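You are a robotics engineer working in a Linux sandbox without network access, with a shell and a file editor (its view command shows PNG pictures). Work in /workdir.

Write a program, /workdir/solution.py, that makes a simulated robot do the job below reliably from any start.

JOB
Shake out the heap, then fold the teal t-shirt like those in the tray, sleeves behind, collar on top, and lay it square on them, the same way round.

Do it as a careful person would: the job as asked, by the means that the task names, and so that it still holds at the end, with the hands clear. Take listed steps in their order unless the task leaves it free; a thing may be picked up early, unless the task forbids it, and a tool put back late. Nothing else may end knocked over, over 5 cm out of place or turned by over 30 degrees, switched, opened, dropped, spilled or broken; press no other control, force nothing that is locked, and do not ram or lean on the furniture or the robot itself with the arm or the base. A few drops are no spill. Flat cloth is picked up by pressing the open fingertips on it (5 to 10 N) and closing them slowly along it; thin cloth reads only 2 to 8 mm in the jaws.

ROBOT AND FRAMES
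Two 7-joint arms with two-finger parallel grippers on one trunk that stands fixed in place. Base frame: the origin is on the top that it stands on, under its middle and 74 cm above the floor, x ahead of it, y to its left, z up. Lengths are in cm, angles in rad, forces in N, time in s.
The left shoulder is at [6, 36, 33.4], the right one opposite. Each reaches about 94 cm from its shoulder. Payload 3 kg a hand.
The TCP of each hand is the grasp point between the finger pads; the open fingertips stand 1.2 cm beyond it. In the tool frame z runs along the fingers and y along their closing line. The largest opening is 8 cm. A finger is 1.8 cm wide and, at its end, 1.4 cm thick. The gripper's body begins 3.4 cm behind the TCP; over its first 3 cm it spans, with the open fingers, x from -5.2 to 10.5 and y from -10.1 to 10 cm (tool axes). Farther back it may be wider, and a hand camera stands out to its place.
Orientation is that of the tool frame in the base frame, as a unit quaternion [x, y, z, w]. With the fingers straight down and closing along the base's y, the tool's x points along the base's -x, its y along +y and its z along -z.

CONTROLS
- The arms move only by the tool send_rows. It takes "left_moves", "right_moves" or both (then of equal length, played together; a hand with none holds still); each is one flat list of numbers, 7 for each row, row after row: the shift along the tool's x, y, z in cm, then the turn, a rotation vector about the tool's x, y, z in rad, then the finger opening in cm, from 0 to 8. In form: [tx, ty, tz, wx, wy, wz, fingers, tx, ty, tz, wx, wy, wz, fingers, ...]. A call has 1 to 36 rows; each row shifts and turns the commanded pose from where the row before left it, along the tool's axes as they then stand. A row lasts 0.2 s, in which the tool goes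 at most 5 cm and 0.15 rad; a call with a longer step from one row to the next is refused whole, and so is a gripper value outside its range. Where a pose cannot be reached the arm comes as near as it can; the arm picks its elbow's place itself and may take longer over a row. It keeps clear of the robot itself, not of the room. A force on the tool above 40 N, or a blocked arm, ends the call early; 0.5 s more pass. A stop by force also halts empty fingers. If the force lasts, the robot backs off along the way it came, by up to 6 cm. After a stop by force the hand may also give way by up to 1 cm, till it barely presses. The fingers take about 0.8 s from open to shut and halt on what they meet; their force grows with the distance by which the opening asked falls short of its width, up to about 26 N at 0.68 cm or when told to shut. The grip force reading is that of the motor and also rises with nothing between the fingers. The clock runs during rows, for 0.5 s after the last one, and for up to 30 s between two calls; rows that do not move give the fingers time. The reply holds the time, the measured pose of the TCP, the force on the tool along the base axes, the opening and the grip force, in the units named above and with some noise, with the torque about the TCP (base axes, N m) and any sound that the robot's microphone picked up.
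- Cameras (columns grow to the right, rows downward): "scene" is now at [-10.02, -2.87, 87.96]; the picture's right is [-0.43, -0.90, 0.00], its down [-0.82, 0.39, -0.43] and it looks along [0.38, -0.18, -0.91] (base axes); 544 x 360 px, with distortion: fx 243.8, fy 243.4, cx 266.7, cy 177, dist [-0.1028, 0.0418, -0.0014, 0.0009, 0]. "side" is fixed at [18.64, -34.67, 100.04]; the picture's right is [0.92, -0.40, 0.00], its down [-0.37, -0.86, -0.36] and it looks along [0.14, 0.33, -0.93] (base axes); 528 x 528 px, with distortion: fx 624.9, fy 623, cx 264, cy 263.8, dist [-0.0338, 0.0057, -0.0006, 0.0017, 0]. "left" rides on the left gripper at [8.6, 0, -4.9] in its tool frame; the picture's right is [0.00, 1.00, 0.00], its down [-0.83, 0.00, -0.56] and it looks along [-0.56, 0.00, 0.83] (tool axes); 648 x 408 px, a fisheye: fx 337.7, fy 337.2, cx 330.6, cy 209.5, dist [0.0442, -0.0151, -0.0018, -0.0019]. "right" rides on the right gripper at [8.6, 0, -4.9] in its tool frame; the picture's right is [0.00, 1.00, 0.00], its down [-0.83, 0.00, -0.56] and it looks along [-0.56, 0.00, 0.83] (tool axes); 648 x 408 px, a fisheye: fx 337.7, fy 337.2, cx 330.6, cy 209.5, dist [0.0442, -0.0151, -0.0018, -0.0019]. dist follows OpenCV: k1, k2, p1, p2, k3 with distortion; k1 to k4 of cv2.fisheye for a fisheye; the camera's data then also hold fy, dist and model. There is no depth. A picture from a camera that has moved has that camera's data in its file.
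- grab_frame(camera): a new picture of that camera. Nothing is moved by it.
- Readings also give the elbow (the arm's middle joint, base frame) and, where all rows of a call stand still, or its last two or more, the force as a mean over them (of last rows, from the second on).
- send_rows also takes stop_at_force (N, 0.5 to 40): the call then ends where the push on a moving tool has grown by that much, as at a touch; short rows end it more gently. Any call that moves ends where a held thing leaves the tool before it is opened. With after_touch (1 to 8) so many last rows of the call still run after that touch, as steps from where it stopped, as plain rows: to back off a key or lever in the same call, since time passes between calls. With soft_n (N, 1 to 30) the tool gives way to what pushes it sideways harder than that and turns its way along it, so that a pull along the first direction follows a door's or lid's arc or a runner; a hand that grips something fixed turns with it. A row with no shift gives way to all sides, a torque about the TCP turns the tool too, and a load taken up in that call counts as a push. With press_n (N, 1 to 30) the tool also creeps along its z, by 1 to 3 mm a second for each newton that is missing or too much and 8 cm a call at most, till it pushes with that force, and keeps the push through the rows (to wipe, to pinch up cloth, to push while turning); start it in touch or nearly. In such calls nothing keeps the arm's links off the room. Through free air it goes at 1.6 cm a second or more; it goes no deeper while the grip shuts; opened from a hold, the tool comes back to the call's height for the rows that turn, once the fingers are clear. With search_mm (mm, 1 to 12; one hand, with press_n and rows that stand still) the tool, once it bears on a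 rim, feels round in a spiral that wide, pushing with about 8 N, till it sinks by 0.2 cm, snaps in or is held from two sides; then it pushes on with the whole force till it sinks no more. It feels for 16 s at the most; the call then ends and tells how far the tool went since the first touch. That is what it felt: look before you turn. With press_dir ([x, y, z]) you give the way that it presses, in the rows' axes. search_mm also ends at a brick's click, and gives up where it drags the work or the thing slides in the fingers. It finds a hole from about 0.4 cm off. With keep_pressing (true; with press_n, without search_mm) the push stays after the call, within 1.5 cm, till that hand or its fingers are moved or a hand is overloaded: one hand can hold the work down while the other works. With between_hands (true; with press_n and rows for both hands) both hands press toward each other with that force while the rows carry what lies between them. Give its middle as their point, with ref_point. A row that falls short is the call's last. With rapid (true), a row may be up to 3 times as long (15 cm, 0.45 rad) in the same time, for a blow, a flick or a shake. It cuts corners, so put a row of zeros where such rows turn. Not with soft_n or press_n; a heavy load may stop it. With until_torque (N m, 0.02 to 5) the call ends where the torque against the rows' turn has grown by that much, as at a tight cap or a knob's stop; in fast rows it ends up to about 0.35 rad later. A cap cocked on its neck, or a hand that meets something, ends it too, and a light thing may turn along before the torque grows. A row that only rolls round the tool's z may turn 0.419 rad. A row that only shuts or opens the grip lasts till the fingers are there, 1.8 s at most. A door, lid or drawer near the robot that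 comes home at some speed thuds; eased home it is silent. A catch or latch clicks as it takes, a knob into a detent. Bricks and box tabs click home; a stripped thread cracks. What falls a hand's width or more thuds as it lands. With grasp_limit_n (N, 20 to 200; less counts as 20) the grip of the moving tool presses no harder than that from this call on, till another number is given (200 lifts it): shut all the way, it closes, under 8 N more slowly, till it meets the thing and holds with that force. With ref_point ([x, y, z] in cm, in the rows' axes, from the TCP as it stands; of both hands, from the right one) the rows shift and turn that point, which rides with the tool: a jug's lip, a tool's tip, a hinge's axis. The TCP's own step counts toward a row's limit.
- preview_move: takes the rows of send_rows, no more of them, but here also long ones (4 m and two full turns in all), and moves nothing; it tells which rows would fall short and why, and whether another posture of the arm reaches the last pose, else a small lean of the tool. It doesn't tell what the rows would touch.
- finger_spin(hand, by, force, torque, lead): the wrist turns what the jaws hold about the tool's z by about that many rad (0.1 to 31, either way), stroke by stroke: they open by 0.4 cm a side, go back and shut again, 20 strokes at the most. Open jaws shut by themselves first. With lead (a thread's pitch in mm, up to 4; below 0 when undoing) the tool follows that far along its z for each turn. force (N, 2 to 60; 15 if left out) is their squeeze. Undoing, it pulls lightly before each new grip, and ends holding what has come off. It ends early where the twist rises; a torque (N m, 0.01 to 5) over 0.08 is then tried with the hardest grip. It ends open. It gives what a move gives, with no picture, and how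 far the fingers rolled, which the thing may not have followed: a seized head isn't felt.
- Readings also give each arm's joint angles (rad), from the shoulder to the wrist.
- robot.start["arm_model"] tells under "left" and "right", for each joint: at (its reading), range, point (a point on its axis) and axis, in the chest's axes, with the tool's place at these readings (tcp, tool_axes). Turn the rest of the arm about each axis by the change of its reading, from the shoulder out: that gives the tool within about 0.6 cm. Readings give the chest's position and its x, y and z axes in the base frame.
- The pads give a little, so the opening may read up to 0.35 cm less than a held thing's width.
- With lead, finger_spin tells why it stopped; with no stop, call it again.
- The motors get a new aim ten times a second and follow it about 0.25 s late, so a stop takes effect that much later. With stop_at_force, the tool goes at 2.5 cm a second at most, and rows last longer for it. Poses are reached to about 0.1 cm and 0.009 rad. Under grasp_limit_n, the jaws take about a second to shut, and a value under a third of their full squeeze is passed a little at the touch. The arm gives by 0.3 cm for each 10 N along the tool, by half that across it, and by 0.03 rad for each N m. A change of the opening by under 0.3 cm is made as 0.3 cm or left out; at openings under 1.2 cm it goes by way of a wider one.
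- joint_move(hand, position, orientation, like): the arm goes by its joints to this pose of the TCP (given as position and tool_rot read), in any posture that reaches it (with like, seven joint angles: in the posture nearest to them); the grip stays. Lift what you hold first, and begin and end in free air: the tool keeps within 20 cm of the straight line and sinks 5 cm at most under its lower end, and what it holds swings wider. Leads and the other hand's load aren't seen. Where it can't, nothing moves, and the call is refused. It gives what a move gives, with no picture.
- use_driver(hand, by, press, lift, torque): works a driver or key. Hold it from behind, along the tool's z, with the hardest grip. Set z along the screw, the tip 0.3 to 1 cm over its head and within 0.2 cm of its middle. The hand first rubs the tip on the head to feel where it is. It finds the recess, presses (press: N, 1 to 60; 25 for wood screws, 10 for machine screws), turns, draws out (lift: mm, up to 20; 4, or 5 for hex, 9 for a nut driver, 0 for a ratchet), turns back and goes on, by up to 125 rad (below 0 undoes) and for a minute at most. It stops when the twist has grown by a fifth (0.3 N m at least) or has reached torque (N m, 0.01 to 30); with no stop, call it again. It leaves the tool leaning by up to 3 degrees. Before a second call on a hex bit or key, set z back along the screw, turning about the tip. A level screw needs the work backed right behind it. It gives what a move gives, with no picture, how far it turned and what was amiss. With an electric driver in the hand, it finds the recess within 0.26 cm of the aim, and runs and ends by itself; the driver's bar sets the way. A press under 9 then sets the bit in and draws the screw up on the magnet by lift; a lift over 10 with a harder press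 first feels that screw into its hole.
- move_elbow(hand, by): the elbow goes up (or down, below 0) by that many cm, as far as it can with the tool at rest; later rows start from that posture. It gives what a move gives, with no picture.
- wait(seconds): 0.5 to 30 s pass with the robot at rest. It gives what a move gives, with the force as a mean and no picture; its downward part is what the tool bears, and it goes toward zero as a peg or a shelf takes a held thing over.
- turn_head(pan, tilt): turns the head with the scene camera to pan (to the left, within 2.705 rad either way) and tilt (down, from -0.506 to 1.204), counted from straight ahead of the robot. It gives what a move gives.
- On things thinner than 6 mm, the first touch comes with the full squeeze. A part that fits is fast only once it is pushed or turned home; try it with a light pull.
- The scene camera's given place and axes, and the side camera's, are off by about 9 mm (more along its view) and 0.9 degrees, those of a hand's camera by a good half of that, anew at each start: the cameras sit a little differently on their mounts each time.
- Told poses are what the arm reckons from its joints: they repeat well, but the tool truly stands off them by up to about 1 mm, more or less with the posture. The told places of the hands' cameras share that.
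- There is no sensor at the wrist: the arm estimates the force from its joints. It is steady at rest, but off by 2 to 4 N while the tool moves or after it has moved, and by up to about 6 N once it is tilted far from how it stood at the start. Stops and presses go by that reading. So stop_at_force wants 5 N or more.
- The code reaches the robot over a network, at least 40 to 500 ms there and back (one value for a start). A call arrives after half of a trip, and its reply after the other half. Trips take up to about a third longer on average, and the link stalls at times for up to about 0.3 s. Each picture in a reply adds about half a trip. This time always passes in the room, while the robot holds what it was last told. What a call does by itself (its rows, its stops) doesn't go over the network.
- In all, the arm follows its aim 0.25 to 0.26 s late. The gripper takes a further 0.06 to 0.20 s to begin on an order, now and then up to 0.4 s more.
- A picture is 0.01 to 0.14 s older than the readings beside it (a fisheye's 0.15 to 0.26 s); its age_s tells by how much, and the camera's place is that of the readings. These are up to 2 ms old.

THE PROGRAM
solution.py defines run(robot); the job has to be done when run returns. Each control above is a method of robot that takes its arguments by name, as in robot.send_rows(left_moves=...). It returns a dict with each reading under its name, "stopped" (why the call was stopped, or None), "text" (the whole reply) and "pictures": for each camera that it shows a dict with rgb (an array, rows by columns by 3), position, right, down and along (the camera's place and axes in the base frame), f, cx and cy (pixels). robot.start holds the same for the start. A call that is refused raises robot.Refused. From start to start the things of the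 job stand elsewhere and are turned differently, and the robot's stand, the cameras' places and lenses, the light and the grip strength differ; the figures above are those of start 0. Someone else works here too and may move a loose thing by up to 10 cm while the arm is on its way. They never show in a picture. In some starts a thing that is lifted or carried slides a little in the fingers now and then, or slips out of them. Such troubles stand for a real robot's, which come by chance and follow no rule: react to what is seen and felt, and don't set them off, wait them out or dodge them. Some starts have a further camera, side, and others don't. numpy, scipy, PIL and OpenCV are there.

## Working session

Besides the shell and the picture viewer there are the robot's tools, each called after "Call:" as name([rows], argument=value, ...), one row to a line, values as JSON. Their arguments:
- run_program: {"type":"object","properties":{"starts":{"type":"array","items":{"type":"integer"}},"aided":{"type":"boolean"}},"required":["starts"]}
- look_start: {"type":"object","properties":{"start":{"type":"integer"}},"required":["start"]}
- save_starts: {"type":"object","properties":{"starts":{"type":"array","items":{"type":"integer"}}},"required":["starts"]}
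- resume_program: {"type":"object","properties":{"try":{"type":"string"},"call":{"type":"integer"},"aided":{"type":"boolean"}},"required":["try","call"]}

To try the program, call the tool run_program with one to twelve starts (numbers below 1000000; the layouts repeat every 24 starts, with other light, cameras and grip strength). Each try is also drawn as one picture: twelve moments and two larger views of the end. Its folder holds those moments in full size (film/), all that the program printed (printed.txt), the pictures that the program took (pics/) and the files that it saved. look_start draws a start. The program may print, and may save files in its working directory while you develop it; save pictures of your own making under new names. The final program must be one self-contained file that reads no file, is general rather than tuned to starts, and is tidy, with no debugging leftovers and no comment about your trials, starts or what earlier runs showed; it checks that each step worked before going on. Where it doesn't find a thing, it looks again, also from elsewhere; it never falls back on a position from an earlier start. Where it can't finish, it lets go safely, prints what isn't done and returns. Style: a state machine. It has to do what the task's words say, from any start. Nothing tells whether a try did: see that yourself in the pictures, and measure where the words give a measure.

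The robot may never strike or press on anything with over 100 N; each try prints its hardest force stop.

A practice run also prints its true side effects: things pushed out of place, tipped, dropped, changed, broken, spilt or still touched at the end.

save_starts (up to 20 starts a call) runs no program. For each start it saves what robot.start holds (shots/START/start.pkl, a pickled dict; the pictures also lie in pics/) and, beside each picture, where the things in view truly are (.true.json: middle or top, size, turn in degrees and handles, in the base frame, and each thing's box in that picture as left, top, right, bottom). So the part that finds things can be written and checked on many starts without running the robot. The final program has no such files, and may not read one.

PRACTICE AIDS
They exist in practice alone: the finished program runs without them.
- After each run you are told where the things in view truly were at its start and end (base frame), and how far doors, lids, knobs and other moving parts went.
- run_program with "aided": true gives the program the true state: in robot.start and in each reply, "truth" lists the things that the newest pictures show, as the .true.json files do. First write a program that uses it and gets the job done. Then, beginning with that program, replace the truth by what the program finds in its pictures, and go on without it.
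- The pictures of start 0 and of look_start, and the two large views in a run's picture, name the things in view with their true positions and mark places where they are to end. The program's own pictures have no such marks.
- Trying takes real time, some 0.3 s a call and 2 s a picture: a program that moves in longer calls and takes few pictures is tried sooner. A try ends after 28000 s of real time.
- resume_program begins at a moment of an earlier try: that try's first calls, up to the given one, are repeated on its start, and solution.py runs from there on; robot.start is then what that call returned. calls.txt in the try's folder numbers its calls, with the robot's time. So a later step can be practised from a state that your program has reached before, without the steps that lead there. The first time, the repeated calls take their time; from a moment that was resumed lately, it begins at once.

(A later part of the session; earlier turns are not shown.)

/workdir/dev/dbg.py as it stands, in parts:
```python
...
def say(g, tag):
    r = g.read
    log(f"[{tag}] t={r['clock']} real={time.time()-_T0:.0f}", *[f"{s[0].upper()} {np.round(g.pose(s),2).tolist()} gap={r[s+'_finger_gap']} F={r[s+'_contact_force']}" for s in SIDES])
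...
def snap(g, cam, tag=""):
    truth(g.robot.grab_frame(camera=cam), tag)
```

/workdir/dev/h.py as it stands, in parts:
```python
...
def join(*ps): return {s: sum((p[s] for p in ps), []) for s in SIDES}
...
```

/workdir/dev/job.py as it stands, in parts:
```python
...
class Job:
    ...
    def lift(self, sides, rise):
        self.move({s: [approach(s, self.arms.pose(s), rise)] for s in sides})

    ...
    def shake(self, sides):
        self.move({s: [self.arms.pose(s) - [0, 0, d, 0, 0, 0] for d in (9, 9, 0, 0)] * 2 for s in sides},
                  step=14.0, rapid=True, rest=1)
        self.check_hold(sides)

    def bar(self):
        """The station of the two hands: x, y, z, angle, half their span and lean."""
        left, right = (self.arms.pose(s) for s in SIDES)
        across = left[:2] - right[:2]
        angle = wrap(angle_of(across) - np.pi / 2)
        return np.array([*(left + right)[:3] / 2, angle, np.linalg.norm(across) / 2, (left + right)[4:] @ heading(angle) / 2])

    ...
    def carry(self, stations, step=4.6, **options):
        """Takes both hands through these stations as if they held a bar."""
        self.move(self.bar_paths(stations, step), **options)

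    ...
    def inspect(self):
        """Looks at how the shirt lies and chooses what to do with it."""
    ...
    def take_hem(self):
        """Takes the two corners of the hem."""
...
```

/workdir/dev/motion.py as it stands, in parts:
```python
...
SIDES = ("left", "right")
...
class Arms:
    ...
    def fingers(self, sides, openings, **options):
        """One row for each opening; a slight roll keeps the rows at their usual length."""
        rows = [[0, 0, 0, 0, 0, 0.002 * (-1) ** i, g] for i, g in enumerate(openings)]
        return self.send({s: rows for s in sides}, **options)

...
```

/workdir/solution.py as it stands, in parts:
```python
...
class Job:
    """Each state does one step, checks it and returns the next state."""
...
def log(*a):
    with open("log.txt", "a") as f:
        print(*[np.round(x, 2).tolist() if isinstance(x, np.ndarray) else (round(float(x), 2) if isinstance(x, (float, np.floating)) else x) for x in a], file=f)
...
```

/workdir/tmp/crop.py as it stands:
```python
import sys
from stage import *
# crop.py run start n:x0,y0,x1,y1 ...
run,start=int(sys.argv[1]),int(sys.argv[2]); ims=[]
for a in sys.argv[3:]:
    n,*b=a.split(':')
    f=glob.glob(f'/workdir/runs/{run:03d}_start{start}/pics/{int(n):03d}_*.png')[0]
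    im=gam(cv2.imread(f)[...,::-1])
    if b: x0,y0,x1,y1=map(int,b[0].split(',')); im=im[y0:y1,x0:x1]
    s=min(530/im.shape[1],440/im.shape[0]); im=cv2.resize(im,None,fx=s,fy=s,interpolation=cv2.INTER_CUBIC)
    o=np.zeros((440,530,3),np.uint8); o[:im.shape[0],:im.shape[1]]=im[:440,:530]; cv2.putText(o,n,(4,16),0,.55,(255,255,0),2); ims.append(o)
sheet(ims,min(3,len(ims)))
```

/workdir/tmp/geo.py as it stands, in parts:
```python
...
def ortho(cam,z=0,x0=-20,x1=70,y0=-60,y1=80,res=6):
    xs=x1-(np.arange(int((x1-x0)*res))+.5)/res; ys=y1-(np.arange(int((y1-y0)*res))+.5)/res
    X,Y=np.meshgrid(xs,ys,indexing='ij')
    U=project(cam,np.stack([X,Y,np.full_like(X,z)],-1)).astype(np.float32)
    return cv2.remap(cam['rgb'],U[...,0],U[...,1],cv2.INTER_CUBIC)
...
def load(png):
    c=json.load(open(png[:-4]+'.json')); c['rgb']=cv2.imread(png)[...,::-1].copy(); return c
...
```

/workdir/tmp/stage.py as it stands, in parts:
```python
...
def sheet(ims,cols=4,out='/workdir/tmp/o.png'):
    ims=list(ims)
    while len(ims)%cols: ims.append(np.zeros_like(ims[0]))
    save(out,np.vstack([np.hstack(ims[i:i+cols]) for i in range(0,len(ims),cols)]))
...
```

View /workdir/tmp/o1.png

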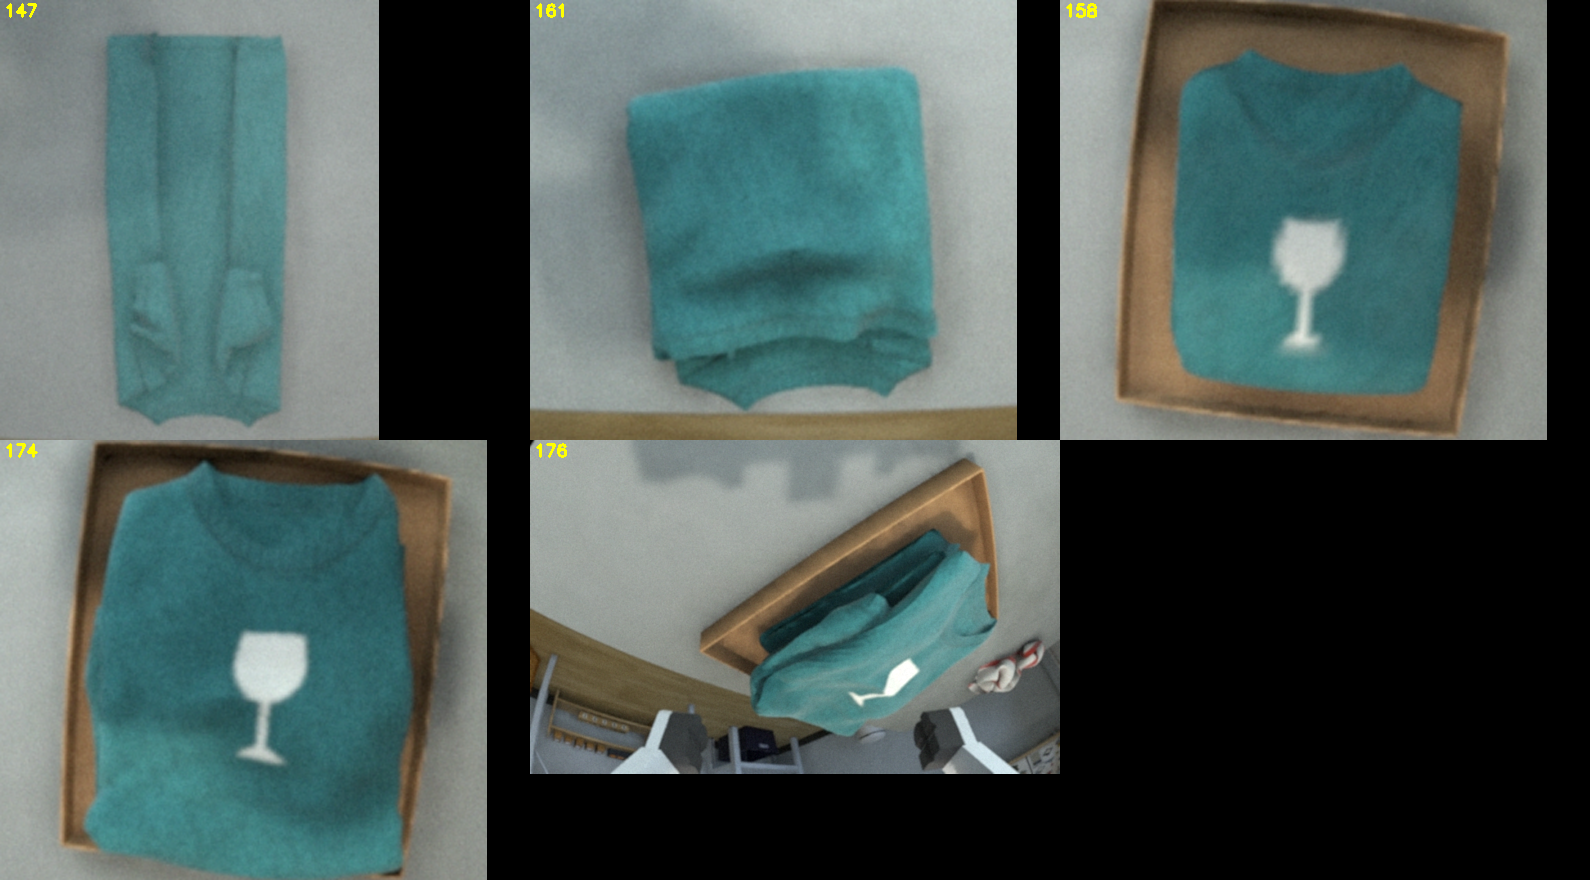

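View /workdir/tmp/o2.png

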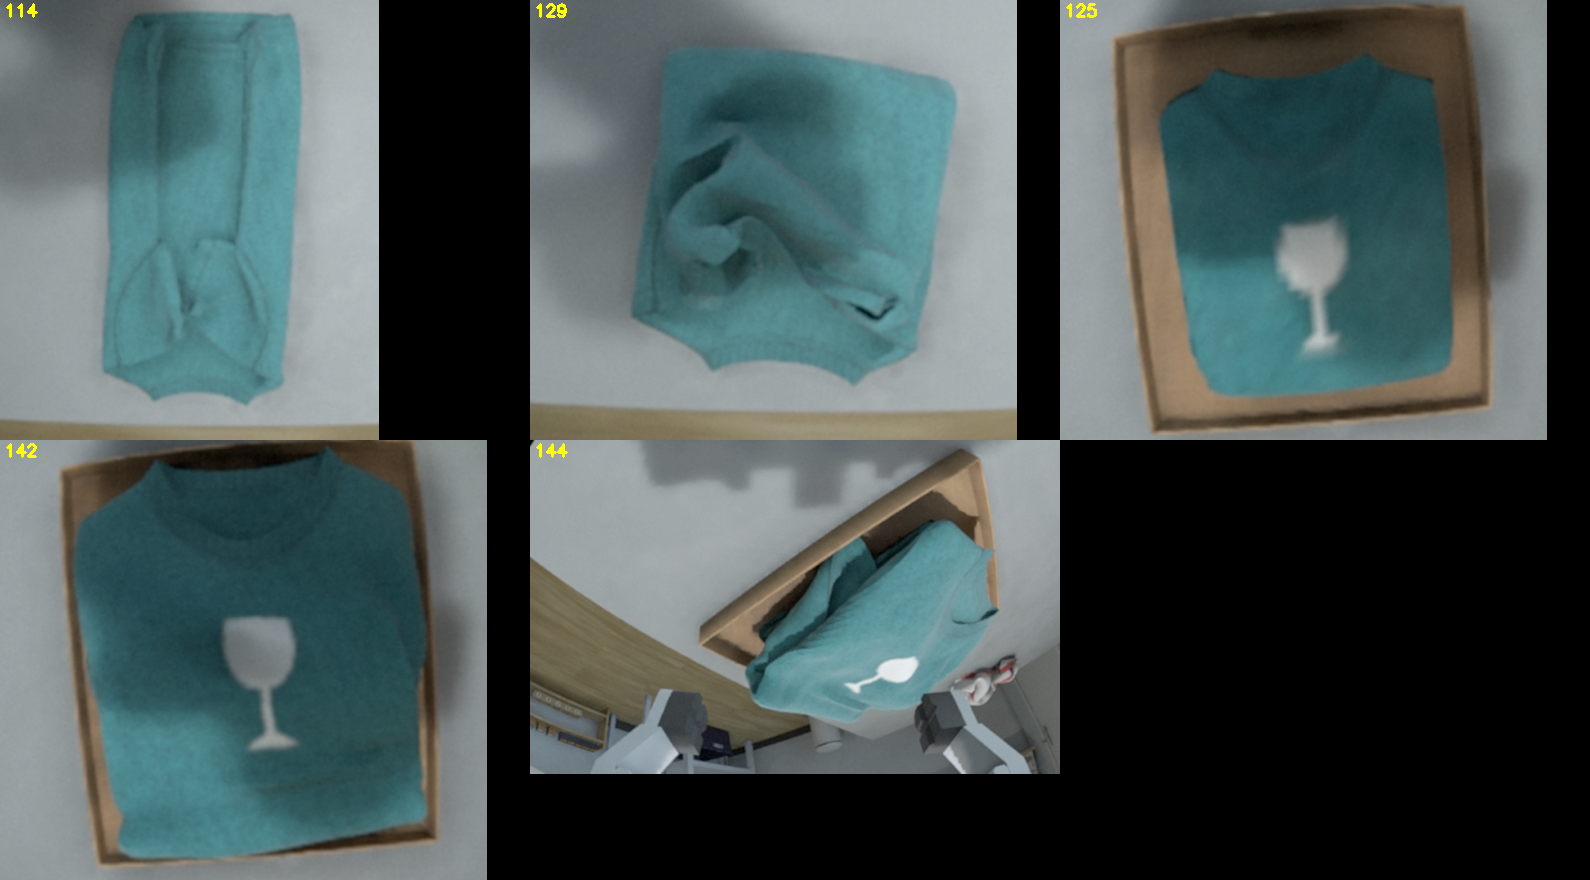

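```bash
cd /workdir/tmp && cat > mc.py <<'E'
import sys
from stage import *
# mc.py RUN start:n ... [box=] [res=] [c=] [z=]  top views from several starts
run=int(sys.argv[1]); opt=dict(a.split('=') for a in sys.argv[2:] if '=' in a)
box=tuple(map(int,opt.get('box','12,70,-36,26').split(','))); res=float(opt.get('res',8)); z=float(opt.get('z',0.4)); ims=[]
for a in sys.argv[2:]:
    if '=' in a: continue
    s,n=a.split(':'); f=glob.glob(f'/workdir/runs/{run:03d}_start{s}/pics/{int(n):03d}_*.png')[0]
    o=ortho(load(f),z,*box,res).astype(np.float32); g=o[...,1]; m=np.median(g[g>0])
    o=np.clip((o/m)**1.6*130,0,255).astype(np.uint8); cv2.putText(o,a,(4,16),0,.55,(255,255,0),2); ims.append(o)
sheet(ims,min(int(opt.get('c',3)),len(ims)))
E
python3 mc.py 022 0:72 1:91 3:89 5:90 9:89 6:91; grep -A1 -E "^\[(laid|pinched)" ../runs/022_start1/log.txt | grep -E "laid|pinched" | cut -c1-220; grep TRUTH ../runs/022_start1/log.txt | tail -4 | cut -c1-250
```

```text
[pinched] t=35.9 real=103 L [16.26, -10.27, 1.44, -1.62, 0.01, -0.01] gap=0.57 F=[-1.1, 0.2, 7.3] R [44.03, -48.0, 27.99, 0.6, 0.0, 0.0] gap=8.01 F=[-1.1, 0.2, -0.1]
[pinched] t=55.1 real=463 L [44.01, 15.94, 9.99, -1.57, -0.0, 0.0] gap=0.55 F=[-0.4, -0.5, 0.0] R [36.98, -28.35, 1.4, 1.41, -0.0, 0.0] gap=0.34 F=[-0.6, -1.7, 6.2]
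[laid] t=65.9 real=593 L [28.73, 15.03, 2.96, -1.58, 0.01, 0.0] gap=0.52 F=[0.2, -1.9, -0.6] R [28.62, -33.15, 3.17, 1.57, -0.3, -0.15] gap=0.31 F=[0.9, 0.0, 0.0]
[pinched] t=80.8 real=660 L [27.83, 15.58, 1.42, -0.87, -0.0, -0.01] gap=0.44 F=[-0.5, -0.5, 7.5] R [57.43, -19.49, 1.45, 2.27, 0.01, -0.01] gap=0.36 F=[-0.8, -0.8, 6.1]
[laid] t=95.5 real=980 L [28.7, 14.65, 3.08, -1.57, -0.0, -0.0] gap=0.42 F=[0.4, -2.1, 0.5] R [28.81, -33.01, 2.88, 1.57, -0.29, -0.15] gap=0.36 F=[2.5, 1.1, 0.6]
[pinched] t=112.2 real=1082 L [56.43, 5.11, 1.45, -1.54, 0.0, -0.0] gap=0.26 F=[-0.9, -1.0, 7.7] R [57.19, -23.83, 1.41, 1.6, -0.0, -0.0] gap=0.21 F=[-2.9, -0.5, 8.1]
[laid] t=124.7 real=1239 L [20.95, 10.39, 2.96, -1.58, 0.0, 0.0] gap=0.26 F=[-0.3, -1.4, 1.0] R [21.02, -18.34, 3.1, 1.57, -0.35, -0.1] gap=0.21 F=[2.5, -0.2, 2.1]
[pinched] t=140.8 real=1296 L [55.8, 9.81, 1.52, -1.57, 0.0, -0.0] gap=0.31 F=[-1.7, 0.0, 7.0] R [55.47, -16.1, 1.5, 1.57, -0.0, 0.01] gap=0.31 F=[-1.5, -1.3, 7.7]
[laid] t=152.2 real=1381 L [23.11, 9.03, 3.05, -1.57, 0.0, -0.0] gap=0.31 F=[-0.3, -0.7, -0.1] R [23.14, -17.68, 2.97, 1.58, -0.25, -0.06] gap=0.31 F=[1.2, -0.4, 1.7]
[pinched] t=169.7 real=1446 L [55.79, 7.99, 1.47, -3.38, -0.0, -0.0] gap=0.44 F=[-1.6, -1.1, 6.5] R [30.4, 14.46, 1.46, -0.24, 0.0, -0.0] gap=0.36 F=[0.0, -1.9, 6.4]
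[laid] t=184.8 real=1544 L [23.58, 9.64, 3.23, -1.57, -0.0, -0.01] gap=0.42 F=[-0.4, -1.1, 0.2] R [23.79, -18.44, 2.98, 1.58, -0.2, -0.1] gap=0.34 F=[2.2, -0.4, 0.1]
  TRUTH  {'centre': [37.6, -9.4, 0.5], 'top_z': 2.3, 'own_corners': [[58.4, -25.2, 0.2], [57.2, 6.7, 0.7], [28.5, 14.5, 1.4], [28.5, -34.2, 1.0]], 'neck': [37.4, -9.4, 0.6], 'lies_open': 0.73}
  TRUTH  {'centre': [40.9, -3.5, 0.6], 'top_z': 3.1, 'own_corners': [[19.4, -19.0, 1.9], [18.7, 10.7, 1.3], [52.3, 16.7, 1.1], [52.0, -23.0, 0.4]], 'neck': [61.2, -2.9, 0.2], 'lies_open': 0.92}
  TRUTH  {'centre': [36.1, -5.0, 0.7], 'top_z': 5.2, 'own_corners': [[52.2, -20.2, 0.2], [56.7, 9.5, 0.3], [30.2, 15.7, 0.8], [26.3, -24.4, 0.1]], 'neck': [25.8, -3.9, 2.3], 'lies_open': 0.81}
  TRUTH  {'centre': [40.7, -5.0, 0.3], 'top_z': 2.6, 'own_corners': [[46.4, 20.2, 0.2], [20.8, 10.6, 0.3], [21.0, -20.1, 1.1], [64.8, -8.8, -3.3]], 'neck': [46.1, -24.0, 0.2], 'lies_open': 0.97}
```

View /workdir/tmp/o.png

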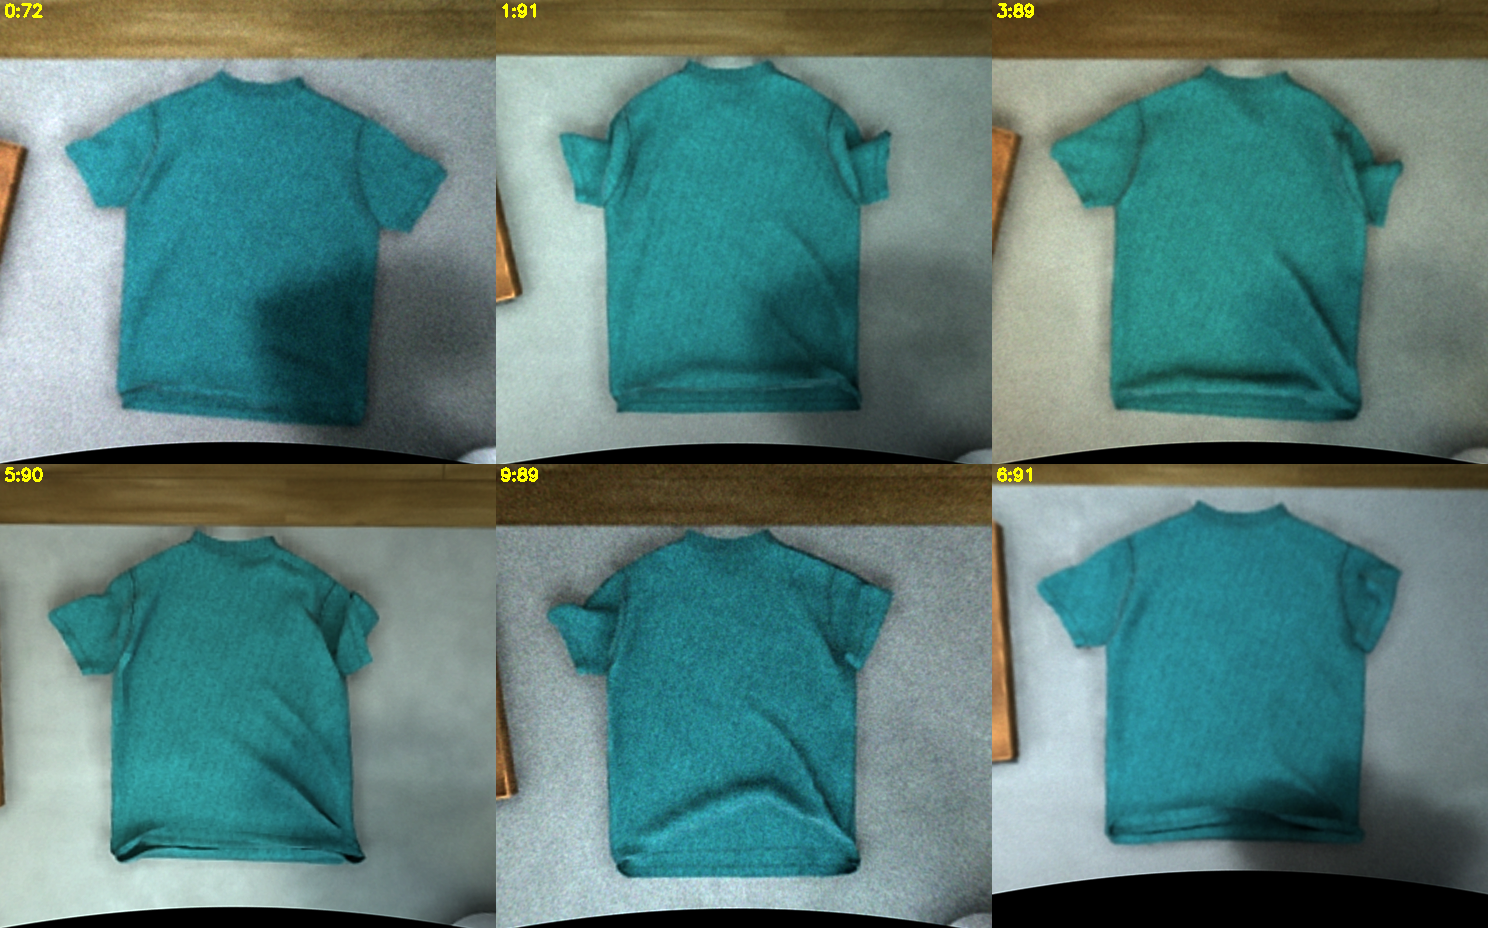

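```bash
cd /workdir && cat build.sh; head -c 600 runs/022_start5/calls.txt; grep -n -E " (10[5-9]|11[0-9]|14[0-9])\.[0-9]" runs/022_start5/calls.txt | cut -c1-120; grep -E "^(calibrate|pile|lane)" runs/022_start5/log.txt | cut -c1-150
cat > exp.py <<'E'
"""exp.py RUN START file : builds solution.py with the survey's results of that try and the experiment's run()."""
import sys,re,json
run,start,f=int(sys.argv[1]),sys.argv[2],sys.argv[3]
L=open(f'runs/{run:03d}_start{start}/log.txt').read().split('\n')
def arrs(l): return [json.loads(x) for x in re.findall(r'\[[^\]]*\]',l)]
c=arrs([l for l in L if l.startswith('calibrate')][0]); p=[l for l in L if l.startswith('pile')][-1]
lane=float([l for l in L if l.startswith('lane')][0].split()[1]); near=float([l for l in L if l.startswith('inspect')][0].split()[-1])
ang=float(p.split(']')[1].split()[0])
src=''.join(open(f'dev/{n}.py').read() for n in('motion','vision','job','dbg'))
src+=f'''
def restored(robot):
    job = Job(robot)
    job.mount = np.array({c[0]} + [a / 57.3 for a in {c[1]}]); job.pile_top = {c[2][2]}
    job.pile_middle = np.array({arrs(p)[0]}); job.pile_angle = np.radians({ang}); job.pile_size = {arrs(p)[1]}
    job.lane, job.near = {lane}, {near}
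    return job
'''+open(f).read()
open('solution.py','w').write(src)
E
```

```text
#!/bin/bash
cd /workdir
if [ "$1" = final ]; then cat dev/motion.py dev/vision.py dev/job.py | grep -v '#D$' > solution.py
else cat dev/motion.py dev/vision.py dev/job.py dev/dbg.py > solution.py; fi
python3 -m py_compile solution.py && wc -l solution.py
1 0.2 s preview_move
2 2.8 s send_rows
3 3.2 s grab_frame
4 3.8 s preview_move
5 7.8 s send_rows
6 9.4 s move_elbow
7 9.8 s grab_frame
8 10.4 s preview_move
9 16.8 s send_rows
10 18.6 s move_elbow
11 18.9 s grab_frame
12 19.5 s preview_move
13 23.5 s send_rows
14 23.9 s grab_frame
15 24.4 s preview_move
16 26.5 s send_rows
17 26.9 s grab_frame
18 27.4 s preview_move
19 29.9 s send_rows
20 30.2 s grab_frame
21 30.8 s preview_move
22 34.0 s send_rows
23 34.4 s grab_frame
24 35.0 s preview_move
25 39.8 s send_rows
26 42.8 s send_rows
27 44.3 s send_rows
28 47.3 s send_rows
29 50.4 s send_rows
30 52:52 105.2 s send_rows
53:53 106.9 s send_rows
54:54 108.7 s send_rows
55:55 109.0 s preview_move
56:56 113.1 s send_rows
57:57 113.5 s grab_frame
58:58 114.0 s preview_move
59:59 119.2 s send_rows
66:66 140.7 s send_rows
67:67 141.0 s preview_move
68:68 145.2 s send_rows
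69:69 146.9 s move_elbow
70:70 147.2 s grab_frame
71:71 147.9 s preview_move
pile [41.59, 39.52] 3.29 [17.08, 20.72] 340.6 [2.63, 0.17]
calibrate [0.05, -0.04, -1.41] [-0.18, 0.03, -0.31] [44.04, 39.81, 3.82] [-0.1, 0.01, 0.0, -0.16, 0.03, 0.39, 0.23, -0.28, -0.16, 0.1]
lane -4.0
```

```bash
cd /workdir && mkdir -p ex && cat > ex/a1.py <<'E'
def run(robot):
    job = restored(robot); A = job.arms
    job.inspect(); job.take_hem()
    half = job.hold[1]; lane = job.lane; drop = 44
    x, y, z, angle, now, _ = job.bar()
    job.carry([(x, y, 8, angle, now, 0)], rest=1); snap(A, "left")
    job.carry([(52, lane, drop + 10, 0, half, 0)], rest=1)
    job.shake(SIDES); snap(A, "left")
    far, near = job.near + 46, job.near
    job.carry([(far, lane, drop + 4, 0, half, 0)], rest=1)
    slope = [(0.74, 0.8), (0.52, 0.6), (0.35, 0.43), (0.15, 0.22)]
    job.carry([(near + a * (far - near), lane, b * drop, 0, half, 0) for a, b in slope], rest=1); snap(A, "left")
    job.carry([(near, lane, 3.0, 0, half, 0)], rest=1); snap(A, "left"); say(A, "laid")
    A.fingers(SIDES, [3.5] * 4); snap(A, "left")
    job.carry([(near, lane, 2.2, 0, half, 0), (near - 4.5, lane, 2.2, 0, half, 0)], 1.5, rest=1); snap(A, "left"); say(A, "brushed")
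    job.lift(SIDES, 10)
    job.inspect()
E
python3 exp.py 22 5 ex/a1.py
```

```text
(no output)
```

Call:
resume_program(try="022_start5", call=56, aided=true)

```text
start 5: the program crashed; ended at 145 s after 19 calls; force stops 1, the hardest at 40 N; side effects: shop tee is still touched; picture: runs/023_start5/film.png
truly, at the start (base frame, cm): teal t-shirt middle [27.4, -26.2, 3.2], its own corners (two of the hem, then the upper outer ends) [[35.3, -26.9, 0.1], [28.0, -26.6, 0.1], [23.9, -15.7, 0.1], [31.7, -34.6, 0.1]], the middle of its top edge [19.4, -22.7, 0.5], 20% lying open
truly, at the end (base frame, cm): teal t-shirt middle [38.9, -4.3, 0.4], its own corners (two of the hem, then the upper outer ends) [[19.0, -19.8, 1.0], [17.4, 11.8, 1.5], [50.0, 18.4, 1.2], [51.0, -20.9, 1.6]], the middle of its top edge [58.9, -5.4, 0.2], 91% lying open; folded teal t-shirt middle [39.8, 39.1, 1.4], turned 91.0 degrees; t-shirt tray middle [40.5, 39.2, 1.2], turned 92.0 degrees; folded teal t-shirt middle [41.0, 39.7, 3.5], turned 94.0 degrees
Traceback (most recent call last):
  File "solution.py", line 854, in run
    job.carry([(near, lane, 2.2, 0, half, 0), (near - 4.5, lane, 2.2, 0, half, 0)], 1.5, rest=1); snap(A, "left"); say(A, "brushed")
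    ~~~~~~~~~^^^^^^^^^^^^^^^^^^^^^^^^^^^^^^^^^^^^^^^^^^^^^^^^^^^^^^^^^^^^^^^^^^^^^^^^^^^^^^^^^^^
  File "solution.py", line 486, in carry
    self.move(self.bar_paths(stations, step), **options)
    ~~~~~~~~~^^^^^^^^^^^^^^^^^^^^^^^^^^^^^^^^^^^^^^^^^^^
  File "solution.py", line 406, in move
    raise Setback(self.arms.read["stopped"] or "a pose was out of reach")
<run_path>.Setback: stopped in row 6 (right hand): the force on the tool passed its limit at 40 N (the readings are from after the stop); the commanded pose is now the measured one
```

```bash
cd /workdir && cut -c1-400 runs/023_start5/log.txt; ls runs/023_start5/pics | grep png; cd tmp; python3 crop.py 023 5 $(ls ../runs/023_start5/pics | grep left.png | grep -v ^000 | cut -c1-3 | tail -6)
```

```text
  TRUTH  {'centre': [37.8, -8.6, 0.5], 'top_z': 2.4, 'own_corners': [[58.4, -24.8, 0.2], [58.3, 6.8, 0.7], [27.8, 15.9, 1.4], [28.1, -33.1, 1.2]], 'neck': [36.4, -8.2, 0.6], 'lies_open': 0.75}
inspect area 1117.2 cut False hem [58.33, -8.88] -179.89 0.4 neck 13.65 31.26 0.67 motif 0.0 near 21.0
[pinched] t=123.0 real=385 L [57.26, 5.72, 1.47, -1.57, -0.0, 0.0] gap=0.23 F=[-0.2, 0.1, 6.9] R [57.39, -23.38, 1.6, 1.58, 0.0, 0.01] gap=0.2 F=[-1.1, -0.2, 6.0]
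  TRUTH  {'centre': [39.7, -8.4, 1.2], 'top_z': 7.4, 'own_corners': [[57.4, -25.0, 6.3], [57.3, 6.9, 6.3], [29.3, 15.7, 1.4], [29.9, -32.7, 1.2]], 'neck': [38.4, -8.0, 0.6], 'lies_open': 0.73}
  TRUTH  {'centre': [51.7, -3.2, 30.8], 'top_z': 53.8, 'own_corners': [[52.0, -19.8, 52.6], [52.0, 11.5, 52.7], [53.9, 12.5, 19.4], [54.2, -16.8, 17.4]], 'neck': [51.9, -2.2, 10.7], 'lies_open': 0.15}
  TRUTH  {'centre': [46.0, -3.3, 1.5], 'top_z': 9.8, 'own_corners': [[27.6, -20.0, 8.5], [27.7, 11.4, 8.7], [54.7, 16.9, 1.1], [59.8, -18.3, 1.6]], 'neck': [65.4, -2.1, -1.5], 'lies_open': 0.81}
  TRUTH  {'centre': [41.1, -3.6, 0.5], 'top_z': 2.8, 'own_corners': [[20.5, -20.0, 1.8], [21.1, 11.4, 1.7], [51.1, 19.0, 1.1], [54.5, -19.4, 1.6]], 'neck': [61.2, -3.3, 0.2], 'lies_open': 0.9}
[laid] t=139.5 real=459 L [21.03, 10.36, 2.92, -1.57, -0.0, 0.0] gap=0.23 F=[0.8, -1.2, 1.8] R [21.0, -18.28, 3.06, 1.57, -0.36, -0.1] gap=0.2 F=[-0.3, 1.0, 0.8]
  TRUTH  {'centre': [41.1, -3.6, 0.5], 'top_z': 2.4, 'own_corners': [[22.4, -20.0, 1.3], [21.2, 11.3, 2.0], [51.1, 19.0, 1.1], [54.5, -19.4, 1.6]], 'neck': [61.2, -3.3, 0.2], 'lies_open': 0.9}
SHORT stopped in row 6 (right hand): the force on the tool passed its limit at 40 N (the readings are from after the stop); the commanded pose is now the measured one [] 
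076_left.png
082_left.png
086_left.png
090_left.png
092_left.png
094_left.png
```

View /workdir/tmp/o.png

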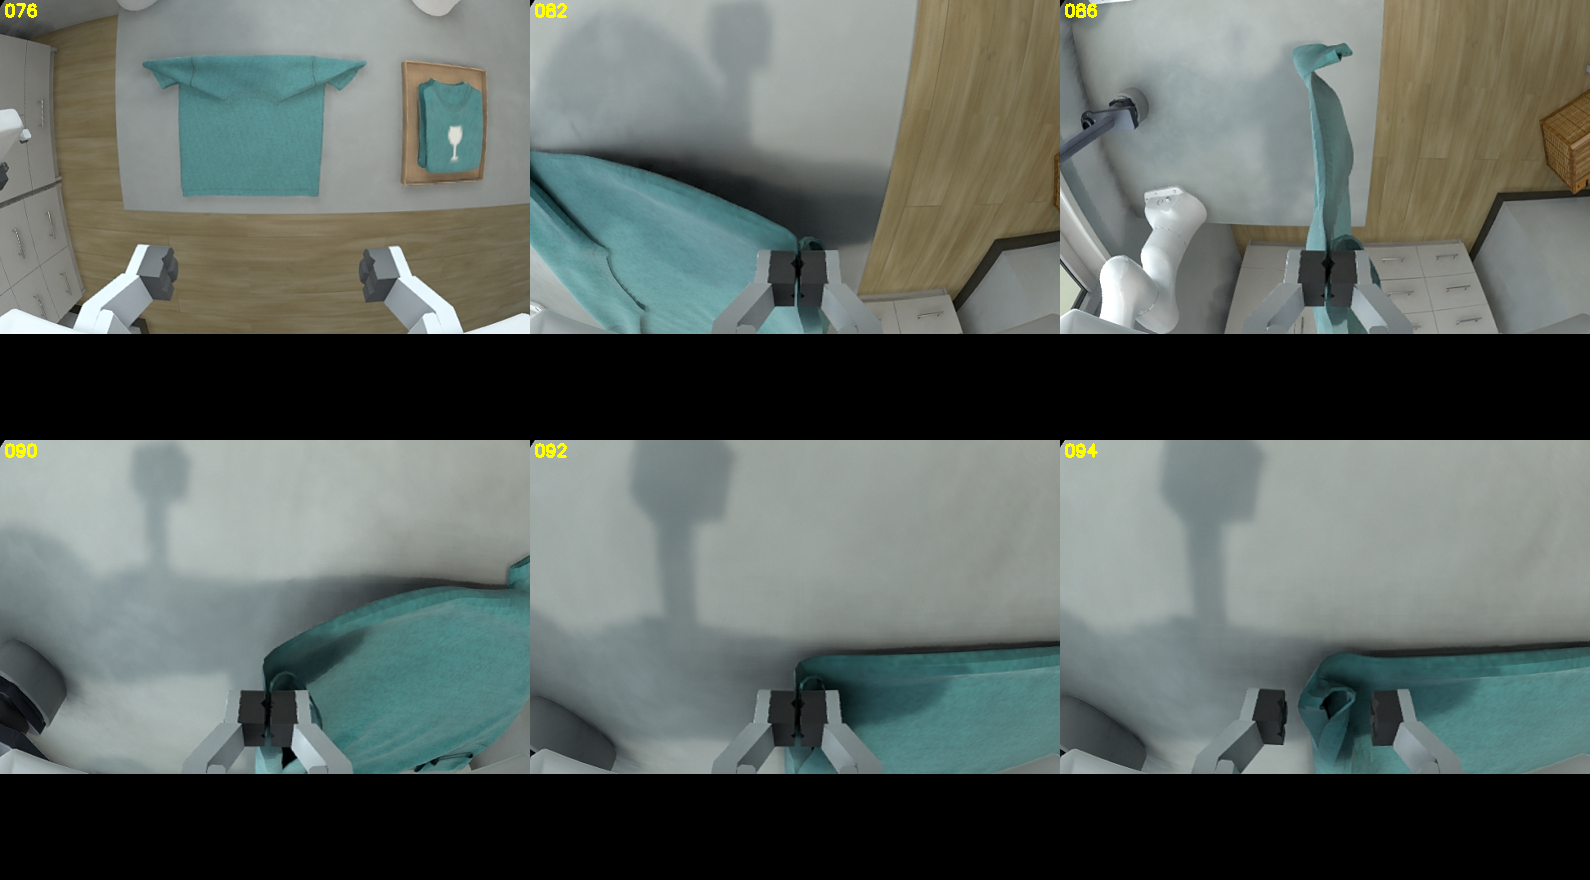

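View /workdir/runs/023_start5/film.png

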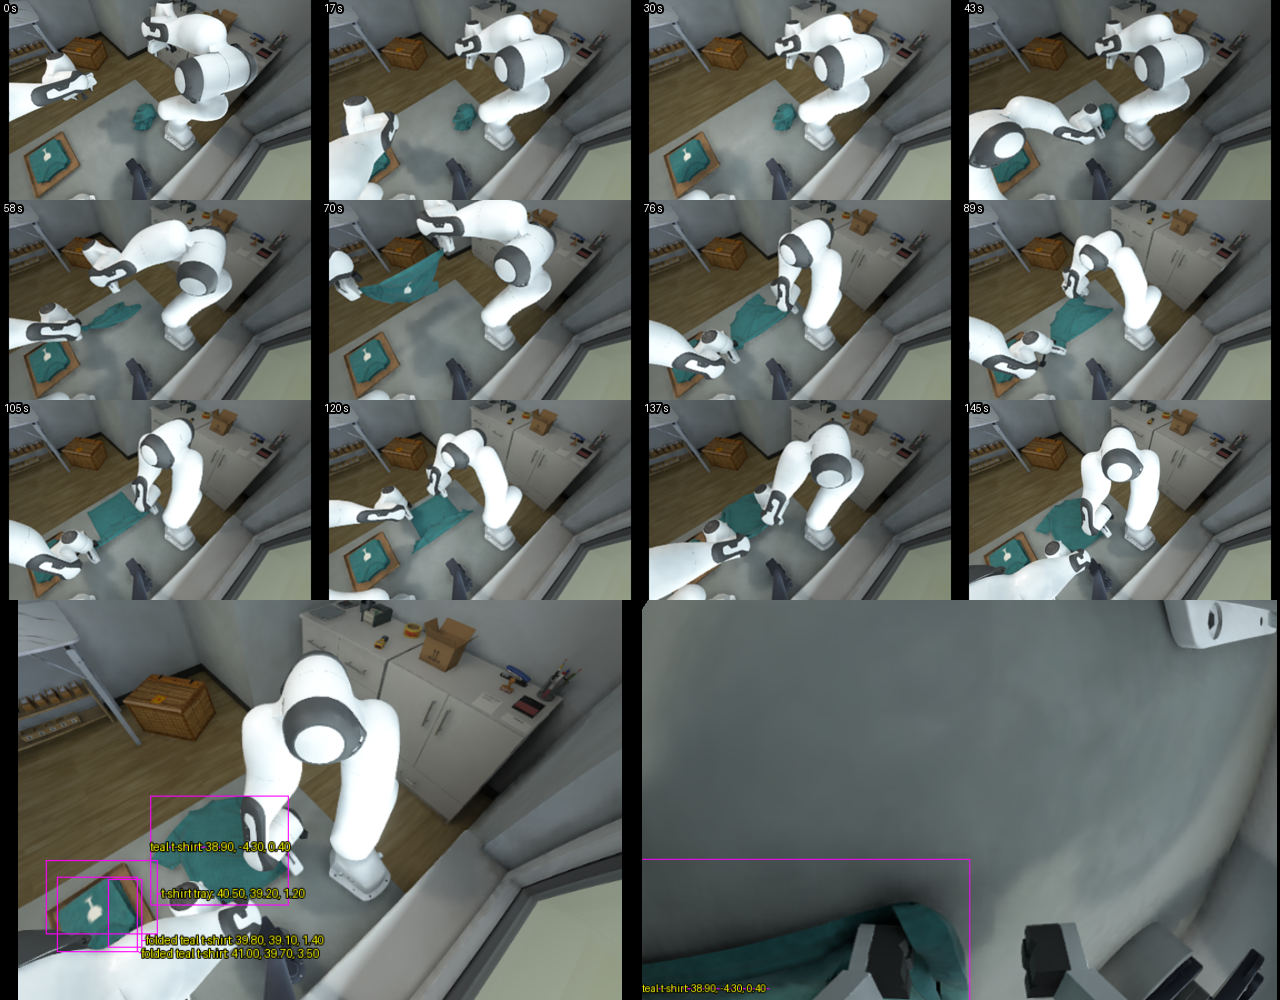

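```bash
cd /workdir && for s in 2 8; do grep -B3 -A3 "^SHORT" runs/022_start$s/log.txt | grep -v TRUTH | cut -c1-330; echo; done; ls runs/022_start8 ; sed -n 44,50p runs/022_start8/calls.txt; ls runs/022_start8/pics | sed -n 20,40p | tr '\n' ' '
```

```text
inspect area 1001.0 cut False hem [46.42, -23.71] 105.55 1.03 neck -0.82 36.36 0.72 motif 0.0 near 24.6
[STATE take_corners] t=70.7 real=563 L [46.58, -5.75, 52.16, 0.0, -0.39, 0.0] gap=7.99 F=[-2.1, -0.8, -0.3] R [43.97, -48.03, 28.03, 0.6, 0.0, -0.0] gap=7.99 F=[0.0, 2.2, -1.4]
SHORT stopped in row 8 (left hand): the force on the tool passed its limit at 40 N (the readings are from after the stop); the commanded pose is now the measured one [] 
SETBACK the pinch was stopped
[STATE inspect] t=83.0 real=635 L [28.62, 13.05, 11.2, -0.81, 0.0, -0.0] gap=4.0 F=[-1.9, 2.1, -1.3] R [58.97, -18.98, 11.38, 2.33, -0.0, -0.0] gap=3.98 F=[0.7, -1.0, -2.3]

inspect area 968.84 cut False hem [42.6, -24.64] 104.52 1.25 neck 12.78 13.98 0.74 motif 0.0 near 21.0
[STATE take_corners] t=84.4 real=522 L [46.8, -4.05, 52.13, -0.0, -0.4, 0.0] gap=7.99 F=[0.9, -1.2, 0.6] R [44.01, -48.09, 28.01, 0.59, -0.0, 0.01] gap=7.99 F=[-1.0, -0.7, -1.7]
SHORT stopped in row 8 (left hand): the force on the tool passed its limit at 40 N (the readings are from after the stop); the commanded pose is now the measured one [] 
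SETBACK the pinch was stopped
[STATE inspect] t=99.7 real=609 L [29.16, 13.96, 11.21, -0.94, -0.01, 0.0] gap=4.01 F=[0.4, -0.3, -0.9] R [54.2, -20.83, 11.47, 2.2, -0.0, -0.01] gap=3.98 F=[-1.4, -1.1, -0.8]
inspect area 960.68 cut False hem [43.35, -24.56] 107.08 1.33 neck -4.49 37.3 0.72 motif 0.0 near 21.0
[STATE shake_out] t=103.8 real=617 L [46.64, -3.99, 52.2, 0.0, -0.39, 0.0] gap=7.99 F=[-0.5, 0.4, -0.7] R [44.02, -47.99, 27.94, 0.6, 0.0, 0.0] gap=7.97 F=[0.4, 1.2, -1.9]
SHORT stopped in row 9 (left hand): the force on the tool passed its limit at 40 N (the readings are from after the stop); the commanded pose is now the measured one [] 
SETBACK the pinch was stopped
[STATE inspect] t=117.5 real=716 L [28.42, 13.97, 11.2, -0.85, 0.0, -0.0] gap=4.01 F=[-1.5, 2.0, -1.2] R [44.01, -47.97, 27.92, 0.6, 0.0, 0.0] gap=7.97 F=[1.2, -1.7, -0.8]

calls.txt
film
film.png
log.txt
pics
printed.txt
solution.py
44 84.8 s grab_frame
45 85.5 s preview_move
46 90.2 s send_rows
47 92.7 s send_rows
48 94.4 s send_rows
49 96.1 s send_rows
50 98.2 s send_rows
023_left.png 026_left.json 026_left.png 040_right.json 040_right.png 056_left.json 056_left.png 069_left.json 069_left.png 079_left.json 079_left.png 092_right.json 092_right.png 106_left.json 106_left.png 121_left.json 121_left.png 136_left.json 136_left.png 147_right.json 147_right.png 
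```

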